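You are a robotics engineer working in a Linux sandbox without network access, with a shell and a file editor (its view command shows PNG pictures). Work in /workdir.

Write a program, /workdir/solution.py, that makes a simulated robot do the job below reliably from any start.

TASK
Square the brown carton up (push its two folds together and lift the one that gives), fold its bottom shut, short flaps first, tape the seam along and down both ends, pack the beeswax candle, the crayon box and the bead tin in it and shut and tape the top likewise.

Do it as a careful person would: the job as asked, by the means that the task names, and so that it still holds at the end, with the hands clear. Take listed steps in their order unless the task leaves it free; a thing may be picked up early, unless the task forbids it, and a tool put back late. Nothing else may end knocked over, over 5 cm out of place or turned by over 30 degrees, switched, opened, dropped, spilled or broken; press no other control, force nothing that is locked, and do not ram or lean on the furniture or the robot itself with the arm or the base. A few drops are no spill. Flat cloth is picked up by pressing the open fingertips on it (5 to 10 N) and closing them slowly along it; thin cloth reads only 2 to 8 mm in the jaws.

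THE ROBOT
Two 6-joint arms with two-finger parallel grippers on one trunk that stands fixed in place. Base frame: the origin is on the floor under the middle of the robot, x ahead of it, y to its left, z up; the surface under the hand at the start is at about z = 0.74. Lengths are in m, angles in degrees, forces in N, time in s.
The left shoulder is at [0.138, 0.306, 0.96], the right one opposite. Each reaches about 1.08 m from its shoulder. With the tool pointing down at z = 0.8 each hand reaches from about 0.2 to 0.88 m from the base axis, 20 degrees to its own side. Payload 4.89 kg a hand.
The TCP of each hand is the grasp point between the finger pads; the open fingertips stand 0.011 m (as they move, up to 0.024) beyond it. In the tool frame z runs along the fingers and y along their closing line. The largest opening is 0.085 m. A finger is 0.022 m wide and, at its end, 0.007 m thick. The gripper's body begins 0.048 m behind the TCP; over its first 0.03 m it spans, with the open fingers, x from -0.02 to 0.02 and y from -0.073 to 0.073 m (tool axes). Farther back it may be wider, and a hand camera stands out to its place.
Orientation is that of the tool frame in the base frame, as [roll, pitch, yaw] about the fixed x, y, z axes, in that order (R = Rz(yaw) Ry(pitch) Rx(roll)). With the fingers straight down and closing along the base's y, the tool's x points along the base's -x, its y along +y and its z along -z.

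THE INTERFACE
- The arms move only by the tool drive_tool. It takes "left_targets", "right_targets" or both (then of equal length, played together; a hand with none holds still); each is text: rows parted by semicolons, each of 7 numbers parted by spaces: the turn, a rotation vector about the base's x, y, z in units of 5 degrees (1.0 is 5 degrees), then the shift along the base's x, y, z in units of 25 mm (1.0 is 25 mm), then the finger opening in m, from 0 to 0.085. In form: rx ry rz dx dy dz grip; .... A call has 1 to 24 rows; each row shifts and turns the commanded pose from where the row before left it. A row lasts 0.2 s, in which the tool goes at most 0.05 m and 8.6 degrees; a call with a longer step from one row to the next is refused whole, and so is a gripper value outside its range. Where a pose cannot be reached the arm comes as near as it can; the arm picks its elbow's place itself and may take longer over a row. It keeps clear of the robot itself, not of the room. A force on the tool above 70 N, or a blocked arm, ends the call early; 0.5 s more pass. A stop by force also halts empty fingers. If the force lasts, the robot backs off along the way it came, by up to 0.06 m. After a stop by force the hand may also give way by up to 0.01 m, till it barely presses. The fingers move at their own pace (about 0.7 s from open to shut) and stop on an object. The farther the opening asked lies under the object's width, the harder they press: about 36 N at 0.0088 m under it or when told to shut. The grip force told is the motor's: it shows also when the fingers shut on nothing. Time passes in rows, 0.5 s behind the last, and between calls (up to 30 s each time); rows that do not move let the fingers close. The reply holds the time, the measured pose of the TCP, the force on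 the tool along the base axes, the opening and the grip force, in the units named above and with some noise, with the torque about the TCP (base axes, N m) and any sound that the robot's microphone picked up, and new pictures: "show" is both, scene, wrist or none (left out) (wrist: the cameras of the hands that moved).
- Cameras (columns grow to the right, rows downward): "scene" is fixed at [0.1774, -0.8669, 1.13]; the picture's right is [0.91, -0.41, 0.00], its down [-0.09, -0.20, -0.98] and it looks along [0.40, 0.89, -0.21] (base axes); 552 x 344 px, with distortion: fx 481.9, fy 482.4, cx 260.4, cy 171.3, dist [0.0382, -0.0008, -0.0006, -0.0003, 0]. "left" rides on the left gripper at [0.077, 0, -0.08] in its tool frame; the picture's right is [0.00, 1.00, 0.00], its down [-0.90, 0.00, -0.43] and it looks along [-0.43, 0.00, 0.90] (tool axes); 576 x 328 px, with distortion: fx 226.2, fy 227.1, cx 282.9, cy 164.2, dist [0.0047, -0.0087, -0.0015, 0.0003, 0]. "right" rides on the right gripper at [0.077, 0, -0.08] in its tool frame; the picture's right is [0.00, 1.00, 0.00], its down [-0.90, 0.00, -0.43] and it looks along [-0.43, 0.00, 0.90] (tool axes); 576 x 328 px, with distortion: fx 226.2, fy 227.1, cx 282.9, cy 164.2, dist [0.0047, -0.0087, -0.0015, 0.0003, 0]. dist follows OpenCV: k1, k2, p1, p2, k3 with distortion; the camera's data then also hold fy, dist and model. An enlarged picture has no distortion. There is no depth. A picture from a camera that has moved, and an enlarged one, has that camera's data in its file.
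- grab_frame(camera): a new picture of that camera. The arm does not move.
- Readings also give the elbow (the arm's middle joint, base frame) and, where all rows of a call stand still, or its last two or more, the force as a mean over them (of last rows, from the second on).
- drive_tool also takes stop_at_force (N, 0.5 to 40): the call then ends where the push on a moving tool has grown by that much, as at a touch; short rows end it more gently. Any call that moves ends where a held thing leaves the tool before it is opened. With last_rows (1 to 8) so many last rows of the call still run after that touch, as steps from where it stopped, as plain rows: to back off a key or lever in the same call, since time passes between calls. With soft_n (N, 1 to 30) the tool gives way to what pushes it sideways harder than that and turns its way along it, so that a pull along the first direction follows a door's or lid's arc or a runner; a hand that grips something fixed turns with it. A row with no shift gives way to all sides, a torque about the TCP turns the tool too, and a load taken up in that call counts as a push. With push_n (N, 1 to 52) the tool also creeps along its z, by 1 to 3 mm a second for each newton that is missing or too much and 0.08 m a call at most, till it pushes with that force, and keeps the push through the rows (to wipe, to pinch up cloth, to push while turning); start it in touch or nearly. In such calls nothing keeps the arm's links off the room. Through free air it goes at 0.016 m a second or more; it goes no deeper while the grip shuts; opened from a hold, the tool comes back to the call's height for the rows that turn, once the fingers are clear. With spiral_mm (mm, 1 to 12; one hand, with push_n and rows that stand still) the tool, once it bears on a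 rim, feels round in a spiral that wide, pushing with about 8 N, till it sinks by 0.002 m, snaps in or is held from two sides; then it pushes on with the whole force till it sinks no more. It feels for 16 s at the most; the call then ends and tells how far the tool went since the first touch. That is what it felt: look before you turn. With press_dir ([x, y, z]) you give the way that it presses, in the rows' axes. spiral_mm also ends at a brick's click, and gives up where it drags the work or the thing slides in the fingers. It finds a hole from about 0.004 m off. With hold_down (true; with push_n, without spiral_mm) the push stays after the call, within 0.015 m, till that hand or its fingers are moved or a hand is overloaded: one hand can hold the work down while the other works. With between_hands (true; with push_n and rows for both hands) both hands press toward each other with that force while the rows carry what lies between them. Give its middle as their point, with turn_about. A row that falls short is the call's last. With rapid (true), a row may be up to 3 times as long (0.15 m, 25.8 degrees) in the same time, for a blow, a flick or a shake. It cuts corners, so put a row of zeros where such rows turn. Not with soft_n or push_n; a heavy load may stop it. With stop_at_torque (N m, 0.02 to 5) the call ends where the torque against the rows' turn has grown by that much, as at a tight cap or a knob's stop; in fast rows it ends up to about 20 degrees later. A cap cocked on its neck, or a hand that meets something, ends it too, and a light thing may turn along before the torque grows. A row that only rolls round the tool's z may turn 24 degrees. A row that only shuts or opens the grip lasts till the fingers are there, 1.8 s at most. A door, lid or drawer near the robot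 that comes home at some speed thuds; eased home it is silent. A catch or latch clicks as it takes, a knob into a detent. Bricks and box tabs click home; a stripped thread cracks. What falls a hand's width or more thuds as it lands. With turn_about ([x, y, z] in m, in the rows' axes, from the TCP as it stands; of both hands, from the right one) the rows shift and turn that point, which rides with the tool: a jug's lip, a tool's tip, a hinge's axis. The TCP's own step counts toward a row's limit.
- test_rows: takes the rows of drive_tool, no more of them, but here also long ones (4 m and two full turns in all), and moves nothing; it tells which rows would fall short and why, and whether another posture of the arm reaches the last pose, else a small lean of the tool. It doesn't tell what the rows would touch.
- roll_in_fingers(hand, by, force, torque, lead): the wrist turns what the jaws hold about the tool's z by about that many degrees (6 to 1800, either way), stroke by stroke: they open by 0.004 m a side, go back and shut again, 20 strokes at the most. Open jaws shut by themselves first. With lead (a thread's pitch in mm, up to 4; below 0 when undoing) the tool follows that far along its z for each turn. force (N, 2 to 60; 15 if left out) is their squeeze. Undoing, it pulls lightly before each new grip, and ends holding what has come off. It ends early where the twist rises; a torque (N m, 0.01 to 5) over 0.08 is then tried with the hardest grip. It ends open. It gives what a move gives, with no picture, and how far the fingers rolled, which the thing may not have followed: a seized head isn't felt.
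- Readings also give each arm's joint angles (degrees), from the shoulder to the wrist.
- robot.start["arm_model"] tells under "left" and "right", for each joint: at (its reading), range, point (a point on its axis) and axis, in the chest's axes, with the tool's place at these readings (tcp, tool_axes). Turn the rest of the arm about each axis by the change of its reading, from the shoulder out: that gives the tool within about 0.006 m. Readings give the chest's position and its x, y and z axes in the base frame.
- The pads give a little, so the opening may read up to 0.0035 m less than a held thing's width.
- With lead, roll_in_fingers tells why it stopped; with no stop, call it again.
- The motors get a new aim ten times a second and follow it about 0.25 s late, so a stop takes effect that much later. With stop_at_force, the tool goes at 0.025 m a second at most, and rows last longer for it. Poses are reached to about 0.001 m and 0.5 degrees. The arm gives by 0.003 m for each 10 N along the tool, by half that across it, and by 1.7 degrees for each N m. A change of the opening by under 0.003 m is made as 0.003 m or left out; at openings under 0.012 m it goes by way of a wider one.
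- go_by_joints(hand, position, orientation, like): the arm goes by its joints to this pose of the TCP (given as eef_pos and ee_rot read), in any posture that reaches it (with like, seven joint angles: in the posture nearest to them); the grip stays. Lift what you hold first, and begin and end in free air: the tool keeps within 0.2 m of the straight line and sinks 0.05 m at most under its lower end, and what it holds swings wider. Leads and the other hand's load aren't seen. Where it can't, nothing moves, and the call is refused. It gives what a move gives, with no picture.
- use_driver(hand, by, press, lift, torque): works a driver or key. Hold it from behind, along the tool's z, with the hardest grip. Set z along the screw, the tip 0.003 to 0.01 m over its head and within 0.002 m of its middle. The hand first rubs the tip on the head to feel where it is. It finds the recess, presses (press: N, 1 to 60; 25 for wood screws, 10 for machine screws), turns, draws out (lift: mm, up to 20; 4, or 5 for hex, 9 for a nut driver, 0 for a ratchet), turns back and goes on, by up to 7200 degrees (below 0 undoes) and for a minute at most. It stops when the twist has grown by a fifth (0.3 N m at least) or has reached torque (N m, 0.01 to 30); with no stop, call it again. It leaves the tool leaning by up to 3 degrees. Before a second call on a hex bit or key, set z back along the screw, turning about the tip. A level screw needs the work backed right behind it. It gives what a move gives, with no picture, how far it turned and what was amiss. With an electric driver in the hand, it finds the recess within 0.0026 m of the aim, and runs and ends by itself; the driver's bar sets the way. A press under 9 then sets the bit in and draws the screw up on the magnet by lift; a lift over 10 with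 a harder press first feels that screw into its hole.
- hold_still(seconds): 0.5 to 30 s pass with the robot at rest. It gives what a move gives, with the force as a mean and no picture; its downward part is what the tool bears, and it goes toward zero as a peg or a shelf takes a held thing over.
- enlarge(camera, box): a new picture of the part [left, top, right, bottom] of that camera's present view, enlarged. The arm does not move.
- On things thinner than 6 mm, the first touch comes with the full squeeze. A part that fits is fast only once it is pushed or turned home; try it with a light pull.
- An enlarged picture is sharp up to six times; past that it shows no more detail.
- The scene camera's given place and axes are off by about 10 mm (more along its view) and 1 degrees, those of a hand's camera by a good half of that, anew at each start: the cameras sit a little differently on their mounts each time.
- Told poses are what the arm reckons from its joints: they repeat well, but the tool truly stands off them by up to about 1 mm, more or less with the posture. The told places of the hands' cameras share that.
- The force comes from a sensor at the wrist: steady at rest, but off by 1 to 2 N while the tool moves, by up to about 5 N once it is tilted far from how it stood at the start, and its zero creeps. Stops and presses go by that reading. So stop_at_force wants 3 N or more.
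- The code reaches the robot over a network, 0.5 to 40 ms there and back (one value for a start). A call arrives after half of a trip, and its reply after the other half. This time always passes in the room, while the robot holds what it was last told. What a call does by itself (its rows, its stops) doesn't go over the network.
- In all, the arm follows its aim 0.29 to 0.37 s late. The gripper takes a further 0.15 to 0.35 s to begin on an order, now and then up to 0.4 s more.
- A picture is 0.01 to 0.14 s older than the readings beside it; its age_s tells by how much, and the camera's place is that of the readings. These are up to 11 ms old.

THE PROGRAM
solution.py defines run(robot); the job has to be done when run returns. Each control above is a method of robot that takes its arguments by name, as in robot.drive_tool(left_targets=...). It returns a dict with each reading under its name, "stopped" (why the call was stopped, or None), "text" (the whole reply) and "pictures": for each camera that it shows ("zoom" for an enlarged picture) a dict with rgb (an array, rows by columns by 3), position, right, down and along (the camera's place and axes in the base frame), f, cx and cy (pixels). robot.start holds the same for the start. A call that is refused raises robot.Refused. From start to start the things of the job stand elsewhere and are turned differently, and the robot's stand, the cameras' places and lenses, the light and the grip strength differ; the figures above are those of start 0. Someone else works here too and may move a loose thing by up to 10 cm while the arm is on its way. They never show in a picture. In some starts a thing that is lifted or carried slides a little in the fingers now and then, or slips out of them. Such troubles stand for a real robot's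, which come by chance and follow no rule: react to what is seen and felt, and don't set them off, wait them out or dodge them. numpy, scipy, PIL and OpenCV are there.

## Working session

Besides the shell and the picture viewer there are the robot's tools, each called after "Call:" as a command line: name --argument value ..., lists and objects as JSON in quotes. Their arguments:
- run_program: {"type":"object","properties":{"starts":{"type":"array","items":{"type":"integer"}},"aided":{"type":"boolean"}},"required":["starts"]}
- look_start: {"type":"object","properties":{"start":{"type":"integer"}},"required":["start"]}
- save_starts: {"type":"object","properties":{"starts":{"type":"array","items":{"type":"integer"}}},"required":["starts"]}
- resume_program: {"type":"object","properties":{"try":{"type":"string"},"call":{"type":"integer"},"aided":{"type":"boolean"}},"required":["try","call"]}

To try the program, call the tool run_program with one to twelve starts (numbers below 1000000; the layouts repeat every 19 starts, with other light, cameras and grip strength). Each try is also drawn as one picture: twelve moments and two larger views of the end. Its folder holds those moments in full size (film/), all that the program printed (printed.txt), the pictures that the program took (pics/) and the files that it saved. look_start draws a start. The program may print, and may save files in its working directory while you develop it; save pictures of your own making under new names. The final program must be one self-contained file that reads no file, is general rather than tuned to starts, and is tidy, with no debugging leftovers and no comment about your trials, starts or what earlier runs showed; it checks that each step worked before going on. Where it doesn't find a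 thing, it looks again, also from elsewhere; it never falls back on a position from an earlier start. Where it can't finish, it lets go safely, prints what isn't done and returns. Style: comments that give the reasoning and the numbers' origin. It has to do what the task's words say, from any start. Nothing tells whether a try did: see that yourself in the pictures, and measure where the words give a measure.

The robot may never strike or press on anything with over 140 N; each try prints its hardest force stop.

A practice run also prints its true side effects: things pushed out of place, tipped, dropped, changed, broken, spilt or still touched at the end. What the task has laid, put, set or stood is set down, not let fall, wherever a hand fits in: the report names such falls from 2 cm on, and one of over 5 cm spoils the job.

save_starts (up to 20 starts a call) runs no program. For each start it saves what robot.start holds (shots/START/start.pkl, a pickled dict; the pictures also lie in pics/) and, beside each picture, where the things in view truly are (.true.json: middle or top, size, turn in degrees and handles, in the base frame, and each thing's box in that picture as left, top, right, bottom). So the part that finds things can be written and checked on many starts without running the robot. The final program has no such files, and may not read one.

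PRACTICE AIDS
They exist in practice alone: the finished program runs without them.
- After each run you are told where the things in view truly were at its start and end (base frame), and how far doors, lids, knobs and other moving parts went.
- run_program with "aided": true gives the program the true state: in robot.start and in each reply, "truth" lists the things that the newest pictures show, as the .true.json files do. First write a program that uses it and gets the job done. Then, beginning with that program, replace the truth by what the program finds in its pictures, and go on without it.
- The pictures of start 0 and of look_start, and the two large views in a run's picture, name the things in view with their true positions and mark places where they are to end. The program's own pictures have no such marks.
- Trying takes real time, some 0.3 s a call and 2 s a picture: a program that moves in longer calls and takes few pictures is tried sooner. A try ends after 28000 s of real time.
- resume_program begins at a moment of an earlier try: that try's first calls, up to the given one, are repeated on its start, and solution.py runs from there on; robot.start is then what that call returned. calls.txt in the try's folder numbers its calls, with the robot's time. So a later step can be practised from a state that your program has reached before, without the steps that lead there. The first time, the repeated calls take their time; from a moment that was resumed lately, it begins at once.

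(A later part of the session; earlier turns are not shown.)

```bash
            if not self.arms.move(0.005, **{hand: goal}, stop_at_force=6):
                self.arms.set_opening(hand, opening)
                log('gripped', thing.name, self.arms.width(hand))
                if abs(self.arms.width(hand) - lie.width) < 0.004:
                    self.arms.loads[hand] = thing, self.arms.aim[hand]
                    return
                self.arms.set_opening(hand, goal[2])
            self.arms.move(0.02, **{hand: short_of(goal, 0.065)})
        self.arms.rise(hand, self.HIGH)
        self.locate(thing, hand, known)
        raise Failed(f'the {thing.name} is not where it was seen')

    def lower(self, hand, goal, opening):
        """Let the hand down till what it holds rests, and let go.

        A thing that has slid in the fingers rests a little sooner; one that rests much sooner is on something else.
        """
        weight = 6 if self.arms.loads[hand][0] is GUN else 3
        touched = self.arms.move(0.005, stop_at_force=weight, **{hand: shifted(goal, -0.012 * Z)})
        log('lowered', touched, self.arms.pose(hand)[0] - goal[0])
        if not touched or self.arms.pose(hand)[0][2] > goal[0][2] + 0.024:
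            raise Failed('a thing does not come to rest where it should')
        del self.arms.loads[hand]
        self.arms.set_opening(hand, opening)

    def set_down(self, hand, goal, height=HIGH):
        """Put what a hand holds on the open table; goal is the hand's pose when it lies there."""
        thing = self.arms.loads[hand][0]
        self.arms.travel(**{hand: self.above(goal, height)})
        self.arms.move(0.03, **{hand: shifted(goal, 0.035 * Z)})
        self.lower(hand, goal, self.lies[thing].width + 0.025)
        self.arms.move(0.02, **{hand: shifted(self.arms.aim[hand], 0.03 * Z - 0.04 * goal[1][:, 2])})
        self.arms.rise(hand, self.HIGH)

    def recover(self):
        """After a mishap: draw the hands back, put back what they hold and find what they have lost."""
        lost = {hand: (self.arms.loads.pop(hand)[0], self.arms.pose(hand)[0])
                for hand in list(self.arms.loads) if not self.arms.holds(hand)}
        free = [hand for hand in HANDS if hand not in self.arms.loads and hand not in lost]
        with contextlib.suppress(OutOfReach):
            if free:
                self.arms.move(0.015, **{hand: shifted(self.arms.aim[hand], -0.04 * self.arms.aim[hand][1][:, 2]) for hand in free})
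        for hand in HANDS:
            with contextlib.suppress(OutOfReach):
                self.arms.rise(hand, self.HIGH)
        for hand in [*self.arms.loads, *lost]:
            self.park(*(h for h in HANDS if h != hand))
            if hand in lost:
                self.locate(lost[hand][0], hand, lost[hand][1])
            else:
                self.set_down(hand, self.arms.loads[hand][1])


# ---------------------------------------------------------------- the job

class Job(Worker):

    # -- choosing the place to work

    def look_around(self):
        views, self.places = self.eyes.survey()
        self.room = Room(views, self.places[FLAT], self.places[GUN])
        self.site = self.carton = self.choose_site()

    def choose_site(self):
        """The carton's place and heading at which the hardest of all steps is easiest."""
        sites = box(np.arange(-0.2, 0.21, 0.01), np.arange(-0.2, 0.21, 0.02), range(-50, 31, 10)) + self.places[FLAT] * [1, 1, 0]
        feet = all_placed(sites, FOOT)
        ease = np.minimum(self.room.lookup(self.room.to_edge, feet) / 0.02, self.room.gaps(feet) / 0.03).min(axis=1)
        sites, ease = sites[ease > 0.45], np.minimum(ease[ease > 0.45], 1.6)
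        steps = [[taping_ends(rim, part, v, USUAL_HOLD) for v in variants] for rim in RIM.values() for part, variants in enumerate(TAPINGS)]
        steps += [[ends(rolling(*heights, slope)) for slope in SLOPES] for heights in ((0.1135, 0.0555), (0.12, 0.12))]
        steps += [[ends(squaring(lean)) for lean in (0, 30)]]
        steps += [[ends(creasing(rim, variant)) for variant in CREASINGS] for rim in RIM.values()]
        for variants in steps:
            ease = np.minimum(ease, np.max([self.room.ease(sites, **ways) for ways in variants], axis=0))
            keep = ease >= min(0.2, ease.max() - 0.6)
            sites, ease = sites[keep], ease[keep]
        log('site ease', ease.max(), len(sites), sites[np.argmax(ease - np.abs(sites[:, 2]) / 50)])
        return sites[np.argmax(ease - np.abs(sites[:, 2]) / 50)]

    # -- squaring

    def find_flat(self):
        """Measure the flat carton; returns its frame, with x along its folds."""
        near = self.places[FLAT]
        for distance, lean in ((0.43, 22), (0.55, 10)):
            views = self.eyes.look_aslant(near + [0, 0, 90], 0, distance, lean)
            rough = search(views, FLAT, near, 0.2, near[2] + np.arange(-45, 46, 5))[0]
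            place, there = self.eyes.measure(views, FLAT, rough)
            log('flat', place)
            if there:
                self.places[FLAT] = place
                return place + [0, 0, 90]
        raise Failed('the flat carton is not to be seen')

    def place_for_flat(self, here):
        """Where the flat carton has to lie so that the fingers get at both folds; None if it lies well."""
        frames = np.r_[[here], self.site + box(np.arange(-0.08, 0.121, 0.01), np.arange(-0.12, 0.121, 0.005), range(-25, 26, 5))]
        first, *later = (all_placed(here + share * (frames - here), FLAT_OUTLINE @ turn(Z, 90)) for share in (0, 0.33, 0.66, 1))
        keep = self.room.gaps(np.concatenate(later, axis=1)).min(axis=1) >= min(self.room.gaps(first).min(), 0.005) - 0.001
        keep &= self.room.lookup(self.room.to_edge, later[-1]).min(axis=1) > -0.05
        frames = np.r_[[here], frames[keep]]
        _, left, right = pairs(0, [[shifted(pose, -0.035 * Y) for pose in folds(angle, 0, -0.004)] for angle in (0, 25)])
        ease = self.room.ease(frames, left=left, right=right)
        ease[0] -= max(abs(here[2] - self.site[2]) - 25, 0) / 5       # in the air it is turned by 30 degrees at most
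        far = sum(np.linalg.norm((frames - end) * [1, 1, 0.002], axis=1) for end in (here, self.site))
        best = np.argmax(np.minimum(ease, 1.2) - 2 * far)
        log('drag', here, frames[best], ease[0], ease[best])
        return frames[best] if ease[0] < 0.5 and ease[best] > ease[0] + 0.2 else None

    def drag(self, here, goal):
        """Slide the flat carton with a shut hand pressed on either half of it."""
        def hands(variant, height):
            x, y, lean = variant
            return {hand: [fingertips([x, y * side, height], leaning(level(-55 * side), lean), 0.0)] for hand, side in SIDE.items()}

        def pressing(hand, frame):          # the carton is 11 mm thick there, and the arm gives 0.4 mm a newton
            return lambda force: on(frame, hands(variant, 0.0125 - 0.0004 * force)[hand][0])

        variant = self.easiest([here, goal], list(itertools.product((0, -0.04), (0.14, 0.11), (15, 45))), lambda v: hands(v, 0.011))
        self.come_to(here, (0, *hands(variant, 0.1).values()))
        self.play(here, [(0.045, *hands(variant, 0.03).values())], rest=2)
        told = self.bear(6, 3, self.idle(), -Z, **{hand: pressing(hand, here) for hand in HANDS})
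        self.arms.move(0.008, 2, **{hand: [pressing(hand, f)(told[hand]) for f in np.linspace(here, goal, 9)] for hand in HANDS})
        self.places[FLAT] = goal - [0, 0, 90]
        self.play(goal, [(0.02, *hands(variant, 0.1).values())])

    def square(self):
        """Push the two folds together, lift the left one, which gives, and bend the walls past the right angle."""
        here = self.find_flat()
        for _ in range(3):
            goal = self.place_for_flat(here)
            if goal is None:
                break
            self.drag(here, goal)
            here = self.find_flat()
        # The hinge between the two lower walls lies 0.035 right of the middle; it ends 0.075 left of the site.
        start, end = here - 0.035 * level(here[2] + 90), self.site + 0.075 * level(self.site[2] + 90)
        down = pairs(0.04, [[shifted(p, rise * Z) for p in folds(0, 0, -0.007)] for rise in (0.12, 0.02)])
        self.come_to(start, down)
        self.eyes.measure([self.eyes.look(hand) for hand in HANDS], FLAT, self.places[FLAT])
        self.play(start, [down, pairs(0.01, [folds(0, 0, -0.007)])], rest=2)
        idle = self.idle()
        self.play(start, [pairs(0.004, [folds(0, 0, 0.0085)])], rest=2)
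        self.check_squeeze(start, idle, 10, 35)
        self.play(start, [pairs(0.01, [folds(angle, 0, squeeze) for angle, squeeze in (
            (1, 0.0085), (2, 0.0085), (3, 0.0085), (4, 0.008), (6, 0.008), (10, 0.007), (15, 0.006), (20, 0.005))])], rest=2)
        self.check_squeeze(start, idle, 5, 30)
        rows = [on(start + (end - start) * share, list(folds(*row))) for share, *row in (
            (0, 25, 5, 0.004), (0.1, 27, 15, 0.003, 0.005), (0.3, 29.5, 24, 0.0025, 0.007), (0.5, 32, 32, 0.002, 0.008),
            (0.7, 35, 35, 0.002, 0.009), (0.9, 38, 38, 0.002, 0.01), (1, 45, 45, 0.002, 0.01))]
        self.arms.move(0.012, left=[row[0] for row in rows], right=[row[1] for row in rows])
        self.play(self.site, squaring(self.easiest(self.site, (0, 30), lambda lean: ends(squaring(lean)))))
        self.carton = self.site - 0.015 * level(self.site[2] + 90)

    # -- the squared carton

    def fit_carton(self, views, state):
        """The numbers of a state's model in these views, and the share of its outline that they confirm."""
        model, _, shape, spread = STATES[state]
        expected = np.r_[self.carton, shape]
        found, confirmed, _ = max((fit(views, model, start, [0.015, 0.015, 5, *spread])
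                                   for start in (expected, sweep(views, model, expected, 0.12))), key=lambda f: f[1])
        log('carton', state, found, confirmed)
        return found, confirmed * np.all(np.abs(found[3:] - shape) < 4 * np.array(spread))

    def carton_is(self, goal):
        """Measure the carton, and tell whether it has reached this state or is still as it was."""
        for distance, lean in ((0.43, 22), (0.55, 10)):
            views = self.eyes.look_aslant(self.carton, STATES[goal][1], distance, lean)
            fits = {state: self.fit_carton(views, state) for state in {goal, self.state} - {'flat'}}
            state = max(fits, key=lambda state: fits[state][1])
            if fits[state][1] > 0.5:
                self.state, self.carton, self.shape = state, fits[state][0][:3], fits[state][0][3:]
                return state == goal
        if self.state != 'flat':
            raise Failed('the carton does not stand as it should')
        return False

    def approach(self, stroke):
        self.come_to(self.carton, stroke)
        self.fit_carton([self.eyes.look(hand) for hand in HANDS], self.state)

    def roll_over(self, before, after):
        lean = self.shape[0] if self.state == 'squared' else 0
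        slope = self.easiest([self.carton, self.site], SLOPES, lambda slope: ends(rolling(before, after, slope, lean)))
        come, squeeze, roll, *leave = rolling(before, after, slope, lean)
        log('slope', slope)
        self.approach(come)
        self.play(self.carton, [come], rest=2)
        idle = self.idle()
        self.play(self.carton, [squeeze], rest=2)
        self.check_squeeze(self.carton, idle, 4, 18)
        frames = np.linspace(self.carton, self.site, len(roll[1]))
        self.arms.move(roll[0], **{hand: list(map(on, frames, way)) for hand, way in zip(HANDS, roll[1:])})
        self.carton = self.site
        self.play(self.site, leave)

    def fold(self, end):
        *strokes, leave = creasing(RIM[end], self.easiest(self.carton, CREASINGS, lambda v: ends(creasing(RIM[end], v))))
        self.approach(strokes[0])
        self.play(self.carton, strokes)
        pressed = self.idle()
        self.play(self.carton, [leave], rest=2)
        log('folded', [pressed[hand] - self.arms.force(hand) for hand in HANDS])

    # -- the tape gun

    @staticmethod
    def with_gun(place, hold):
        """The right hand's pose when the gun that it holds lies at this place."""
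        return on(place, (hold[0] + 0.029 * Z, hold[1], 0.0))

    def gun_is_ready(self):
        return self.lies[GUN] is GUN and slack('right', *self.with_gun(self.places[GUN], USUAL_HOLD)[:2]) > 6

    def place_for_gun(self):
        """The place nearest to the gun's own at which the slanted hand reaches its handle."""
        moves = box(*[np.arange(-0.15, 0.151, 0.01)] * 2, range(-40, 41, 5))
        places = self.places[GUN] + moves
        body = all_placed(places, np.concatenate(GUN_BODY)[::3])
        hands = [self.with_gun(place, USUAL_HOLD) for place in places]
        spare = slack('right', np.array([h[0] for h in hands]), np.array([h[1] for h in hands]))
        free = np.minimum(self.room.gaps(body), np.linalg.norm((body - self.site)[..., :2], axis=2) - 0.16).min(axis=1)
        good = (spare > 12) & (free > 0.01) & (self.room.lookup(self.room.to_edge, body).min(axis=1) > -0.03)
        return places[np.argmax(good - np.linalg.norm(moves * [1, 1, 0.002], axis=1))]

    def lay_gun_home(self):
        """Take the gun by the end of its handle, however it lies, and lay it at its place with the plate down.

        Held there it hangs about 35 degrees from the plumb line, where the pads' friction keeps it.
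        Leaning the hand one way and then the other swings it over to its other side.
        """
        side, home = 1 if self.lies[GUN] is GUN else -1, self.gun_home
        camera = max((1, -1), key=lambda c: min(slack('right', *on(self.places[GUN], at_butt(0, 0, c * side))[:2]),
                                                slack('right', *on(home, at_butt(0, 0, c))[:2]), 30))
        self.grip(GUN, 'right', lambda place: (*on(place, at_butt(0, 0, camera * side, side))[:2], 0.05), 0.018)
        self.arms.move(0.015, right=[on(self.places[GUN], at_butt(angle, 0, camera * side, side)) for angle in range(0, 61, 10)])
        self.arms.rise('right', 0.37)
        probe('hanging')
        spot = BASE['right'] + 0.5 * level(heading(home - BASE['right'])) + (TABLE + 0.37 - BASE['right'][2]) * Z
        for lean in (0, -40, 35) if side < 0 else ():
            self.arms.travel(right=(spot, *on(home, at_butt(0, lean, camera))[1:]))
            probe('swung')
        self.arms.travel(right=self.above(on(home, at_butt(65, 20, camera)), 0.35))
        self.arms.move(0.012, right=[on(home, shifted(at_butt(angle, angle * 0.3, camera), 0.0004 * angle * X)) for angle in range(65, 0, -10)])
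        probe('laid')
        self.lower('right', on(home, at_butt(0, 0, camera)), 0.05)
        self.lies[GUN], self.places[GUN] = GUN, home
        self.arms.rise('right', self.HIGH)
        self.locate(GUN, 'right', home)

    def take_gun(self):
        self.room.mark_gun(None)
        if self.gun_home is None:
            self.gun_home = self.places[GUN] if self.gun_is_ready() else self.place_for_gun()
        if not self.gun_is_ready():
            self.lay_gun_home()
        self.grip(GUN, 'right', lambda place: on(place, at_gun(35)), 0.0)
        self.arms.loads['right'] = GUN, self.with_gun(self.gun_home, USUAL_HOLD)
        self.arms.rise('right', 0.06, 0.008)
        self.arms.rise('right', self.HIGH)

    def put_gun_back(self):
        if 'right' in self.arms.loads:
            self.set_down('right', self.arms.loads['right'][1])
            self.places[GUN] = self.gun_home
        else:
            self.lay_gun_home()

    def gun_is_back(self):
        self.locate(GUN, 'right', self.places[GUN])
        self.room.mark_gun(self.places[GUN])
        off = self.places[GUN] - self.gun_home
        return self.lies[GUN] is GUN and np.hypot(*off[:2]) < 0.03 and abs(wrap(off[2])) < 15

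    # -- taping

    def lay_tape(self, end, hold):
        frame, top, arms = self.carton, RIM[end] + 0.0045, self.arms
        (far_dive, lean), (near_dive, towards) = (
            self.easiest(frame, variants, lambda v: taping_ends(RIM[end], part, v, hold)) for part, variants in enumerate(TAPINGS))
        away = level(frame[2])

        def seam(x, z, facing, dive, force):
            return on(frame, on_seam(x, top + z, facing, dive, hold, force))

        def roller(x, z, dive, y=0.0):
            return on(frame, with_roller(np.array([x, y, top + z]), dive, hold))

        def pressing(pose):
            return lambda force: on(frame, shifted(pose, -0.00065 * force * Z))

        flaps, side = on_both_flaps(top, lean), beside_seam(top, towards)
        arms.travel(left=on(frame, shifted(flaps, 0.11 * Z)))
        arms.move(0.03, rest=2, left=on(frame, shifted(flaps, 0.065 * Z)))
        idle = self.idle()
        arms.move(0.01, rest=2, left=pressing(flaps)(16))
        log('flaps pressed', self.push('left', idle, -Z), far_dive, lean, near_dive, towards)
        arms.travel(right=roller(0.135, 0.06, 75))
        probe('hover', 'right')
        arms.move(0.015, rest=2, right=[roller(0.14, 0.02, far_dive), roller(0.138, -0.06, far_dive)])
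        probe('beside')
        idle = self.idle()
        force = self.bear(5, 3, idle, -away, right=lambda f: seam(0.114, -0.06, 0, far_dive, f))['right']
        arms.move(0.005, 3, right=[seam(0.114, -0.03, 0, far_dive, force), seam(0.114, -0.007, 0, far_dive - 5, force)])
        log('far wall', self.push('right', idle, -away))
        arms.move(0.005, 3, right=[seam(0.114, -0.006, 25, far_dive - 10, 4), seam(0.112, -0.004, 50, 78, 4),
                                   seam(0.109, -0.001, 70, 69, 5), seam(0.104, 0, 90, 60, 6)])
        force = self.bear(6, 6, idle, -Z, right=lambda f: seam(0.104, 0, 90, 60, f))['right']
        arms.move(0.006, rest=2, right=seam(0.045, 0, 90, 60, force))
        log('on top', self.push('right', idle, -Z))
        arms.move(0.015, left=[on(frame, shifted(flaps, 0.012 * Z)), on(frame, shifted(flaps, 0.05 * Z - 0.04 * X)),
                               on(frame, shifted(flaps, 0.07 * Z - 0.04 * X + 0.14 * Y))])
        arms.travel(left=on(frame, shifted(side, 0.05 * Z + 0.1 * Y)))
        arms.move(0.006, right=seam(-0.02, 0, 90, 50, force))
        arms.move(0.02, rest=2, left=on(frame, shifted(side, 0.02 * Z)))
        self.bear(13, 10, self.idle(), -Z, left=pressing(side))
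        force = self.bear(6, force, idle, -Z, right=lambda f: seam(-0.03, 0, 90, 48, f))['right']
        arms.move(0.006, rest=2, right=[seam(-0.06, 0, 90, 42, force), seam(-0.104, 0, 90, near_dive + 4, force)])
        log('top end', self.push('right', idle, -Z))
        arms.move(0.005, rest=2, right=[roller(x, z, near_dive) for x, z in ((-0.114, 0.012), (-0.124, 0.007), (-0.132, -0.002), (-0.134, -0.009))])
        idle = self.idle()
        force = self.bear(6, 8, idle, away, right=lambda f: seam(-0.114, -0.009, 180, near_dive, f))['right']
        for z in (-0.03, -0.06):
            arms.move(0.005, right=seam(-0.114, z, 180, near_dive, force))
            force = self.bear(6, force, idle, away, right=lambda f: seam(-0.114, z, 180, near_dive, f))['right']
        probe('near')
        arms.move(0.012, right=[roller(-0.15, -0.06, near_dive), roller(-0.18, -0.05, 50, -0.04), roller(-0.17, 0.0, 55, -0.12)])
        arms.move(0.015, left=on(frame, shifted(side, 0.06 * Z)), right=roller(-0.12, 0.06, 50, -0.16))

    def tape(self, end):
        if 'right' not in self.arms.loads:
            self.take_gun()
        log('STEP gun')
        probe('lifted', 'right')
        self.carton_is(self.state)
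        self.lay_tape(end, USUAL_HOLD)

    def is_taped(self, end):
        if not self.carton_is(end + ' shut'):
            return False
        near_end = placed(self.carton, -0.07 * X)
        self.arms.travel(left=self.eyes.viewpoint('left', near_end, RIM[end] - 0.02, 0.33, self.carton[2] - 35, 30))
        self.eyes.look('left')
        log('tape view', self.carton)
        return True

    # -- packing

    def gaps_around(self, thing):
        """A function that tells how far points are from the leaflet, the carton's walls and the other goods."""
        def gaps(points):
            def from_box(place, half, top):
                local = np.abs((points - placed(place, 0 * Z)) @ turn(Z, place[2]))[..., :2] - half
                beside = np.linalg.norm(np.maximum(local, 0), axis=-1) + np.minimum(local.max(axis=-1), 0)
                return np.hypot(beside, np.maximum(points[..., 2] - TABLE - top, 0))

            others = [from_box(self.places[other], (0.0425, 0.025) if other is CRAYONS else (0.023, 0.023), 0.043)
                      for other in GOODS if other is not thing]
            return np.min([self.room.gaps(points, -0.1), from_box(self.carton, (0.112, 0.077), 0.178), *others], axis=0)
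        return gaps

    def grasp_ease(self, thing, hand, frames, lean, off):
        way = [shifted(at_goods(lean, off), height * Z) for height in (0.004, 0.1, 0.2)]
        return self.room.ease(frames, gaps=self.gaps_around(thing), **{hand: way})

    def best_grasp(self, thing, hands, leans, off):
        """The first way to take one of the goods that is easy, or else the easiest: (ease, hand, lean, turn)."""
        turns = np.array((0, 180) if len(self.lies[thing].headings) > 1 else range(-180, 180, 10))
        options = []
        for lean, hand in itertools.product(leans, hands):
            ease = self.grasp_ease(thing, hand, self.places[thing][:3] + turns[:, None] * Z, lean, off)
            options.append((ease.max(), hand, lean, turns[ease.argmax()]))
        log('grasp', thing.name, options)
        return max(options, key=lambda option: min(option[0], 0.5))

    def take(self, thing, hand, lean, turned, off, height):
        def grasp(place):
            return on(place[:3] + turned * Z, shifted(at_goods(lean, off), BOARD * (place[3] > BOARD / 3) * Z))

        self.park(*(h for h in HANDS if h != hand))
        self.grip(thing, hand, grasp, self.lies[thing].width - 0.006)
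        self.arms.rise(hand, height)

    def packing_hands(self, thing):
        x, lean, off = SLOTS[thing]
        way = [shifted(at_goods(lean, off), x * X + height * Z) for height in (0, 0.2)]
        ease = {hand: self.room.ease(self.carton, **{hand: way})[0] for hand in HANDS}
        return [hand for hand in HANDS if ease[hand] >= min(0.5, max(ease.values()))]

    def bring_near(self, thing):
        """Fetch a thing that can't be taken as it has to be for packing, and set it down where it can."""
        _, hand, lean, turned = self.best_grasp(thing, HANDS, (0, 20, 30, 40, 48), 0)
        spots = self.carton + box(*[np.arange(-0.3, 0.31, 0.02)] * 2, range(-100, 101, 20))
        local = np.abs((spots - self.carton) @ turn(Z, self.carton[2]))[:, :2]
        spots = spots[((local - [0.114, 0.0785]).max(axis=1) > 0.07) & (self.room.lookup(self.room.to_things, spots) > 0.06)
                      & (self.room.lookup(self.room.to_edge, spots) > 0.05)]
        ease = np.minimum(self.grasp_ease(thing, hand, spots, lean, 0), np.max(
            [self.grasp_ease(thing, h, spots, *SLOTS[thing][1:]) for h in self.packing_hands(thing)], axis=0))
        spot = spots[np.argmax(np.minimum(ease, 0.8) - np.linalg.norm((spots - self.places[thing][:3])[:, :2], axis=1))]
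        log('bring near', thing.name, hand, lean, spot, ease.max())
        self.take(thing, hand, lean, turned, 0, CARRY)
        self.set_down(hand, (*on(spot, at_goods(lean))[:2], self.arms.aim[hand][2]), CARRY)
        self.places[thing] = np.r_[spot, 0]

    def pack(self, thing):
        x, lean, off = SLOTS[thing]
        if self.best_grasp(thing, self.packing_hands(thing), (lean,), off)[0] < 0.1:
            self.bring_near(thing)
        _, hand, _, turned = self.best_grasp(thing, self.packing_hands(thing), (lean,), off)
        self.take(thing, hand, lean, turned, off, CARRY)
        width = self.lies[thing].width

        def at(x, height, opening=width - 0.006):
            return (*on(self.carton, shifted(at_goods(lean, off), x * X + height * Z))[:2], opening)

        entry = x - 0.015 * np.sign(x) * (abs(x) > 0.03)
        self.arms.travel(**{hand: self.above(at(entry, 0), CARRY)})
        self.arms.move(0.025, **{hand: [at(entry, 0.07), at(x, 0.05)]}, rest=1)
        self.lower(hand, at(x, 0.0075), width + 0.008)
        self.arms.move(0.02, **{hand: [at(x, 0.05, width + 0.008), at(entry, 0.07, width + 0.008)]})
        self.arms.rise(hand, self.HIGH)
        self.places[thing] = np.r_[self.carton + x * level(self.carton[2]), 0.0075]
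        self.packed.append(thing)

    def is_packed(self, thing):
        if thing not in self.packed:
            return not self.carton_is('top open')
        hand = self.packing_hands(thing)[0]
        self.arms.travel(**{hand: self.eyes.viewpoint(hand, self.carton, 0.05, 0.42, self.carton[2])})
        self.eyes.measure([self.eyes.look(hand)], self.lies[thing], self.places[thing])
        return self.carton_is('top open')

    # -- the whole job

    def steps(self):
        """Each step's name, what is done, and the check that it has worked."""
        def closing(end):
            return [(f'fold the {end}', partial(self.fold, end), partial(self.carton_is, end + ' folded')),
                    (f'tape the {end}', partial(self.tape, end), partial(self.is_taped, end)),
                    (f'put the gun back after taping the {end}', self.put_gun_back, self.gun_is_back)]

        def rolled(name, before, after, state):
            return name, partial(self.roll_over, before, after), partial(self.carton_is, state)

        return [('find the things', self.look_around, lambda: self.site is not None),
                ('square the carton', self.square, partial(self.carton_is, 'squared')),
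                rolled('stand it bottom up', 0.1135, 0.126, 'bottom open'), *closing('bottom'),
                rolled('turn it on its end', 0.126, 0.1135, 'on its end'), rolled('stand it upright', 0.1135, 0.0555, 'top open'),
                *[(f'pack the {thing.name}', partial(self.pack, thing), partial(self.is_packed, thing)) for thing in GOODS],
                *closing('top')]

    def do(self, name, action, worked):
        for _ in range(5):
            try:
                action()
            except Failed as mishap:
                log('MISHAP', name, mishap)
                self.recover()
            if worked():
                return
        raise Failed('five attempts have failed')
E
python - <<'E'
s=open('/workdir/src/a_geom.py').read()
s=s.replace("import itertools\nimport re\n","import contextlib\nimport itertools\nimport re\nfrom functools import partial\n"); open('/workdir/src/a_geom.py','w').write(s)
s=open('/workdir/src/h_strokes.py').read()
s+="CARRY = 0.235      # the height at which they are carried: 2 cm clear of the open flaps\n"; open('/workdir/src/h_strokes.py','w').write(s)
s=open('/workdir/dev/hook.py').read()
s=s.replace("d['places']={t.name:p for t,p in job.places.items()}","d['places']={t.name:p for t,p in job.places.items()}; d['lies']={t.name:LIES[t].index(l) for t,l in job.lies.items()}; d['packed']=[t.name for t in job.packed]")
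s=s.replace("room=job.room.__dict__ if hasattr(job,'room') else None","room=job.room.__dict__ if job.room else None,loads={h:(t.name,p) for h,(t,p) in job.arms.loads.items()}")
s=s.replace("job.__dict__.update(st['job']); ","job.__dict__.update(dict(gun_home=None,state=None,shape=None,packed=[],lies={}),**st['job']); N={t.name:t for t in LIES}; job.lies={t:LIES[t][job.lies.get(t.name,0)] for t in LIES}; job.packed=[N[n] for n in job.packed]; job.arms.loads={h:(N[n],p) for h,(n,p) in st.get('loads',{}).items()}; ")
s=s[:s.index("BEGIN=None")]+'''BEGIN=None; END=None
def main(job):
    steps=job.steps(); names=[n[0] for n in steps]
    for step in steps[names.index(BEGIN) if BEGIN else 0:]:
        if step[0]==END: break
        if job.room: log('STEP',step[0])
        job.do(*step)
    job.park(*HANDS); log('DONE'); print('DONE')
'''
s=s.replace("say('      ',gun_in_hand() if not hand else {k:(v['centre'],v.get('tilt')) for k,v in SPY.new.items() if 'candle' in k or 'tin' in k or 'crayon' in k}); rep()","t=SPY.new.get('blue tape gun',{}); say('      ',gun_in_hand(),t.get('centre'),t.get('yaw'),t.get('tilt')); rep()")
s=s.replace("say(traceback.format_exc()[-1500:])","say('\\n'.join(l for l in traceback.format_exc().split('\\n') if 'File' in l or not l.startswith(' '))[-700:])")
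open('/workdir/dev/hook.py','w').write(s)
E
./mk.sh dev/hook.py && python /tmp/t6.py 8 13 6 && cat > dev/e24.py <<'E'
def main(job):
    job.state='bottom folded'; job.room.mark_gun(None); job.gun_home=job.places[GUN]
    job.arms.aim['right']=(*job.arms.pose('right'),0.0)
    job.arms.loads['right']=GUN,None
    job.recover()
    log('STEP recovered')
    for step in job.steps()[4:6]: job.do(*step)
E
./res.sh 039_start21 76 - dev/e24.py
```

```text
site ease 0.403 4 [0.6551, -0.344, 0.0]
8 1.1187629699707031
site [ 0.6551 -0.344   0.    ]
   tape bottom 0 0.4(arms#0) 0.0(arms#0) -3.9(arms#0)
   tape top 1 0.6(right reach#2) 0.6(right reach#2) -3.2(right itself#2)
   roll (0.1135, 0.0555) 0.9(right things#8) -0.3(left table#3) -1.3(right things#8)
   roll (0.12, 0.12) 0.9(right reach#3) 0.6(right things#8) 0.1(left table#3)
   crease bottom 0.4(arms#0) 0.4(arms#0) -1.8(arms#0)
site ease 1.2492 45 [0.7371, -0.1093, 0.0]
13 2.480009078979492
site [ 0.7371 -0.1093  0.    ]
site ease 0.9806 39 [0.5545, 0.1503, 0.0]
6 2.0974490642547607
site [0.5545 0.1503 0.    ]
   tape top 0 0.9(right things#0) 0.9(right things#0) -0.5(right things#0)state from runs/039_start21/state_65.pkz
```

Call:
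resume_program --try "039_start21" --call 76 --aided true

```text
start 21: the program ran to its end; ended at 308 s after 103 calls; force stops 0; side effects: none; picture: runs/041_start21/film.png
truly, at the start (base frame, m): brown carton middle [0.644, 0.095, 0.742], turned -68.0 degrees; beeswax candle middle [0.725, 0.379, 0.765], turned 108.0 degrees; brown carton inside top [0.603, 0.078, 0.818], turned -68.0 degrees; crayon box middle [0.641, 0.352, 0.763], turned 108.0 degrees; bead tin middle [0.557, 0.324, 0.763], turned 108.0 degrees; red project board middle [0.641, 0.352, 0.744], turned 108.0 degrees; brown carton back bottom flap middle [0.619, -0.078, 0.751], turned to 0.0 degrees (shut 90.0, open 0.0); brown carton right bottom flap middle [0.636, -0.109, 0.744], turned to -0.0 degrees (shut 90.0, open 0.0); brown carton front bottom flap middle [0.562, 0.061, 0.742], turned to 0.0 degrees (shut 90.0, open 0.0); brown carton back wall middle [0.701, -0.044, 0.751], turned to 178.0 degrees (shut 90.0, open 0.0); brown carton left bottom flap middle [0.552, 0.095, 0.748], turned to 0.0 degrees (shut 90.0, open 0.0); blue tape gun middle [0.654, -0.254, 0.769], turned 0.0 degrees; brown carton left wall middle [0.631, 0.127, 0.748], turned to 2.0 degrees (shut 90.0, open 0.0); brown carton back top flap middle [0.784, -0.01, 0.751], turned to 0.0 degrees (shut 90.0, open 0.0); brown carton left top flap middle [0.71, 0.16, 0.748], turned to 0.0 degrees (shut 90.0, open 0.0); brown carton front top flap middle [0.727, 0.129, 0.742], turned to 0.0 degrees (shut 90.0, open 0.0)
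truly, at the end (base frame, m): brown carton middle [0.61, 0.123, 0.866], turned 170.0 degrees; beeswax candle middle [0.725, 0.379, 0.765], turned 108.0 degrees; crayon box middle [0.641, 0.352, 0.763], turned 108.0 degrees; bead tin middle [0.557, 0.324, 0.763], turned 108.0 degrees; brown carton back bottom flap middle [0.583, -0.002, 0.945], turned to 43.9 degrees (shut 90.0, open 0.0); brown carton front bottom flap middle [0.605, 0.094, 0.942], turned to 49.3 degrees (shut 90.0, open 0.0); brown carton right bottom flap middle [0.521, 0.059, 0.914], turned to 88.4 degrees (shut 90.0, open 0.0); brown carton back wall middle [0.578, -0.028, 0.866], turned to 92.3 degrees (shut 90.0, open 0.0); brown carton left bottom flap middle [0.667, 0.036, 0.914], turned to 88.6 degrees (shut 90.0, open 0.0); brown carton right wall middle [0.484, 0.066, 0.866], turned to 87.7 degrees (shut 90.0, open 0.0)
truly, parts that move: brown carton back bottom flap turns from 90 (shut) to 0 (open) degrees: 0 at the start, 0 to 90 on the way, 43.9 at the end; brown carton right bottom flap turns from 90 (shut) to 0 (open) degrees: -0 at the start, -0 to 99.6 on the way, 88.4 at the end; brown carton front bottom flap turns from 90 (shut) to 0 (open) degrees: 0 at the start, 0 to 90 on the way, 49.3 at the end; brown carton back wall turns from 90 (shut) to 0 (open) degrees: 178 at the start, 45 to 178 on the way, 92.3 at the end; brown carton left bottom flap turns from 90 (shut) to 0 (open) degrees: 0 at the start, 0 to 97.5 on the way, 88.6 at the end; brown carton left wall turns from 90 (shut) to 0 (open) degrees: 2 at the start, 2 to 135.1 on the way, 87.7 at the end; brown carton back top flap turns from 90 (shut) to 0 (open) degrees: 0 at the start, 0 to 5.5 on the way, 0.9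 at the end; brown carton left top flap turns from 90 (shut) to 0 (open) degrees: 0 at the start, 0 to 0 on the way, 0 at the end
)[4:6]: job.do(*step)
                                  ~~~~~~^^^^^^^
  File "solution.py", line 1602, in do
    raise Failed('five attempts have failed')
<run_path>.Failed: five attempts have failed
```

```bash
cd /workdir && ls && ls src && wc -l src/*.py && cat runs/041_start21/log.txt | cut -c1-220 | tail -80 && cat runs/041_start21/printed.txt | tail -20
```

```text
__pycache__
dev
gam.py
m.png
m2.png
m_right.png
m_scene.png
mk.sh
mont.py
pics
res.sh
runs
shots
solution.py
src
start0
summ.py
a_geom.py
b_arm.py
c_vision.py
d_things.py
e_look.py
f_room.py
g_poses.py
h_strokes.py
i_job.py
   88 src/a_geom.py
  185 src/b_arm.py
  235 src/c_vision.py
  113 src/d_things.py
   87 src/e_look.py
  101 src/f_room.py
  126 src/g_poses.py
  118 src/h_strokes.py
  549 src/i_job.py
 1602 total
    76 heard: thud
    76 stopped in row 9 (right hand): the held thing left the tool; the commanded pose is now the measured 
[82 t=149] locate tape gun [[[0.4663, -0.469, -138.0], 0.2862], [[0.6063, -0.334, 48.0], 0.9879]]
[82 t=149] measure tape gun [0.606, -0.3316, 49.8071] [-0.0003, 0.0024, 1.8071] 0.8095
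[82 t=149] STEP recovered
[85 t=157] measure tape gun [0.6091, -0.3354, 47.985] [0.0031, -0.0038, -1.8221] 0.9556
[88 t=163] gripped tape gun 0.0221
   [92] hanging true: backB=44 backT=1 backW=92 frontB=49 leftB=89 leftW=88 rightB=88 c=[0.61, 0.123, 0.866] yaw=170.0 tilt=90
       gun c=[  30.9   -0.8 -128.4] handle=[-25.2 -17.5 -54. ] roller_z=-240.0 [0.645, -0.293, 0.958] 53.0 94
[92 t=171]  |l p=0.5133,0.5448,1.1100 e=0.2,0.0,0.0 a=0.2 F=0.4,0.4,-0.1 w=85.1 |r p=0.6176,-0.2985,1.1092 e=-0.3,0.2,-0.8 a=0.3 F=0.5,0.4,-4.5 w=22.1
   [94] swung true: backB=44 backT=1 backW=92 frontB=49 leftB=89 leftW=88 rightB=88 rightW=88 c=[0.61, 0.123, 0.866] yaw=170.0 tilt=90
       gun c=[  30.9   -1.  -128.7] handle=[-24.9 -17.4 -53.9] roller_z=-241.0 [0.519, -0.267, 0.958] -180.0 94
[94 t=175]  |l p=0.5132,0.5447,1.1101 e=0.1,-0.1,0.1 a=0.2 F=0.4,0.9,0.5 w=85.1 |r p=0.5410,-0.2845,1.1094 e=-0.4,0.4,-0.6 a=0.4 F=0.9,0.0,-4.4 w=22.1
   [96] swung true: backB=44 backT=1 backW=92 frontB=49 leftB=89 leftW=88 rightB=88 rightW=88 c=[0.61, 0.123, 0.866] yaw=170.0 tilt=90
       gun c=[ 77.1  -0.8 -80.5] handle=[ -7.8 -17.6 -42.2] roller_z=-138.1 [0.483, -0.267, 0.969] -179.0 105
[96 t=177]  |l p=0.5132,0.5448,1.1100 e=0.1,0.0,0.0 a=0.2 F=0.4,0.9,-0.1 w=85.1 |r p=0.5415,-0.2841,1.1094 e=0.1,0.8,-0.6 a=0.3 F=2.6,-0.1,-3.4 w=22.1
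   [98] swung true: backB=44 backT=1 backW=92 frontB=49 leftB=89 leftW=88 rightB=88 rightW=88 c=[0.61, 0.123, 0.866] yaw=170.0 tilt=90
       gun c=[   6.3   -1.3 -145. ] handle=[-32.  -17.8 -58.6] roller_z=-274.5 [0.584, -0.269, 0.959] -3.0 72
[98 t=180]  |l p=0.5132,0.5448,1.1100 e=0.1,0.0,0.0 a=0.2 F=0.9,0.8,-0.3 w=85.1 |r p=0.5413,-0.2845,1.1094 e=-0.1,0.4,-0.6 a=0.2 F=-0.2,0.8,-5.0 w=22.1
    101 stopped in row 5 (right hand): the held thing left the tool; the commanded pose is now the measured 
[102 t=190] MISHAP tape the bottom the tape gun has slipped out of the fingers
[108 t=197] locate tape gun [[[0.3356, -0.345, 30.0], 0.0692], [[0.6056, -0.385, -48.0], 0.6678]]
[108 t=197] measure tape gun [0.5819, -0.4055, -68.3963] [-0.0237, -0.0205, -20.3963] 0.5273
[111 t=201] carton bottom shut [0.5946, 0.0484, -9.8669, 1.8306, 89.933, 90.0689, 90.002, 90.0258] 0.7939
      true: backB=44 backT=1 backW=92 frontB=49 leftB=89 leftT=0 leftW=88 rightB=88 rightT=0 rightW=88 c=[0.61, 0.123, 0.866] yaw=170.0 tilt=90
[111 t=201] carton bottom folded [0.5941, 0.0486, -10.0454, 2.0541, 49.5282, 45.3861, 87.0067, 86.9394] 0.9091
[114 t=206] measure tape gun [0.5717, -0.4045, -74.945] [-0.0102, 0.001, -6.5486] 0.56
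[117 t=212] gripped tape gun 0.0343
[122 t=221] locate tape gun [[[0.3519, -0.4805, 30.0], 0.0735], [[0.6119, -0.3855, -48.0], 0.6775]]
[122 t=221] measure tape gun [0.586, -0.3954, -67.0607] [-0.0259, -0.0099, -19.0607] 0.6973
[122 t=221] MISHAP tape the bottom the tape gun is not where it was seen
[128 t=227] carton bottom shut [0.5946, 0.0487, -9.8332, 2.156, 89.9993, 89.9985, 89.9992, 90.024] 0.7905
      true: backB=44 backT=1 backW=92 frontB=49 frontT=2 leftB=89 leftT=0 leftW=88 rightB=88 rightT=0 rightW=88 c=[0.61, 0.123, 0.866] yaw=170.0 tilt=90
[128 t=227] carton bottom folded [0.5943, 0.0488, -9.9665, 1.879, 50.1234, 45.5221, 87.003, 87.0238] 0.9138
[131 t=233] measure tape gun [0.5771, -0.4046, -74.6876] [-0.0089, -0.0092, -7.6269] 0.5152
[134 t=239] gripped tape gun 0.034
[139 t=248] locate tape gun [[[0.356, -0.4754, 30.0], 0.0735], [[0.621, -0.3854, -48.0], 0.6856]]
[139 t=248] measure tape gun [0.5943, -0.3957, -65.8784] [-0.0267, -0.0103, -17.8784] 0.6358
[139 t=248] MISHAP tape the bottom the tape gun is not where it was seen
[145 t=254] carton bottom shut [0.5946, 0.0487, -9.8258, 2.0932, 89.8662, 89.9799, 90.0022, 90.0295] 0.783
      true: backB=44 backT=1 backW=92 frontB=49 frontT=2 leftB=89 leftT=0 leftW=88 rightB=88 rightT=0 rightW=88 c=[0.61, 0.123, 0.866] yaw=170.0 tilt=90
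[145 t=254] carton bottom folded [0.5941, 0.0487, -9.9844, 2.1148, 49.9578, 45.3235, 86.9132, 86.9492] 0.9134
[148 t=260] measure tape gun [0.5845, -0.4035, -73.5597] [-0.0097, -0.0078, -7.6813] 0.5155
[151 t=266] gripped tape gun 0.034
[156 t=275] locate tape gun [[[0.3643, -0.4207, 30.0], 0.0735], [[0.6243, -0.3807, -48.0], 0.6756]]
[156 t=275] measure tape gun [0.6006, -0.3943, -65.0776] [-0.0237, -0.0136, -17.0776] 0.6389
[156 t=275] MISHAP tape the bottom the tape gun is not where it was seen
[162 t=281] carton bottom shut [0.5944, 0.0487, -9.8188, 2.0445, 90.0243, 90.0823, 90.0023, 90.0218] 0.7999
      true: backB=44 backT=1 backW=92 frontB=49 frontT=2 leftB=89 leftT=0 leftW=88 rightB=88 rightT=0 rightW=88 c=[0.61, 0.123, 0.866] yaw=170.0 tilt=90
[162 t=281] carton bottom folded [0.594, 0.0487, -10.0064, 2.1015, 49.8039, 45.4997, 87.0021, 87.0289] 0.9159
[165 t=286] measure tape gun [0.592, -0.4032, -72.4111] [-0.0086, -0.009, -7.3336] 0.5093
[168 t=293] gripped tape gun 0.034
[173 t=301] locate tape gun [[[0.3656, -0.3093, 30.0], 0.0735], [[0.6306, -0.3793, -48.0], 0.6691]]
[173 t=301] measure tape gun [0.6067, -0.3937, -64.9472] [-0.0239, -0.0145, -16.9472] 0.6475
[173 t=301] MISHAP tape the bottom the tape gun is not where it was seen
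[179 t=308] carton bottom shut [0.5945, 0.0488, -9.7478, 2.0401, 90.013, 90.0346, 90.0023, 90.0267] 0.7999
      true: backB=44 backT=1 backW=92 frontB=49 frontT=2 leftB=89 leftT=0 leftW=88 rightB=88 rightT=0 rightW=88 c=[0.61, 0.123, 0.866] yaw=170.0 tilt=90
[179 t=308] carton bottom folded [0.5942, 0.0488, -9.9336, 1.9293, 50.0387, 45.2754, 86.9998, 87.0285] 0.899
Traceback (most recent call last):
  File "solution.py", line 1670, in run
  File "solution.py", line 1696, in main
  File "solution.py", line 1602, in do
<run_path>.Failed: five attempts have failed

)[4:6]: job.do(*step)
                                  ~~~~~~^^^^^^^
  File "solution.py", line 1602, in do
    raise Failed('five attempts have failed')
<run_path>.Failed: five attempts have failed
```

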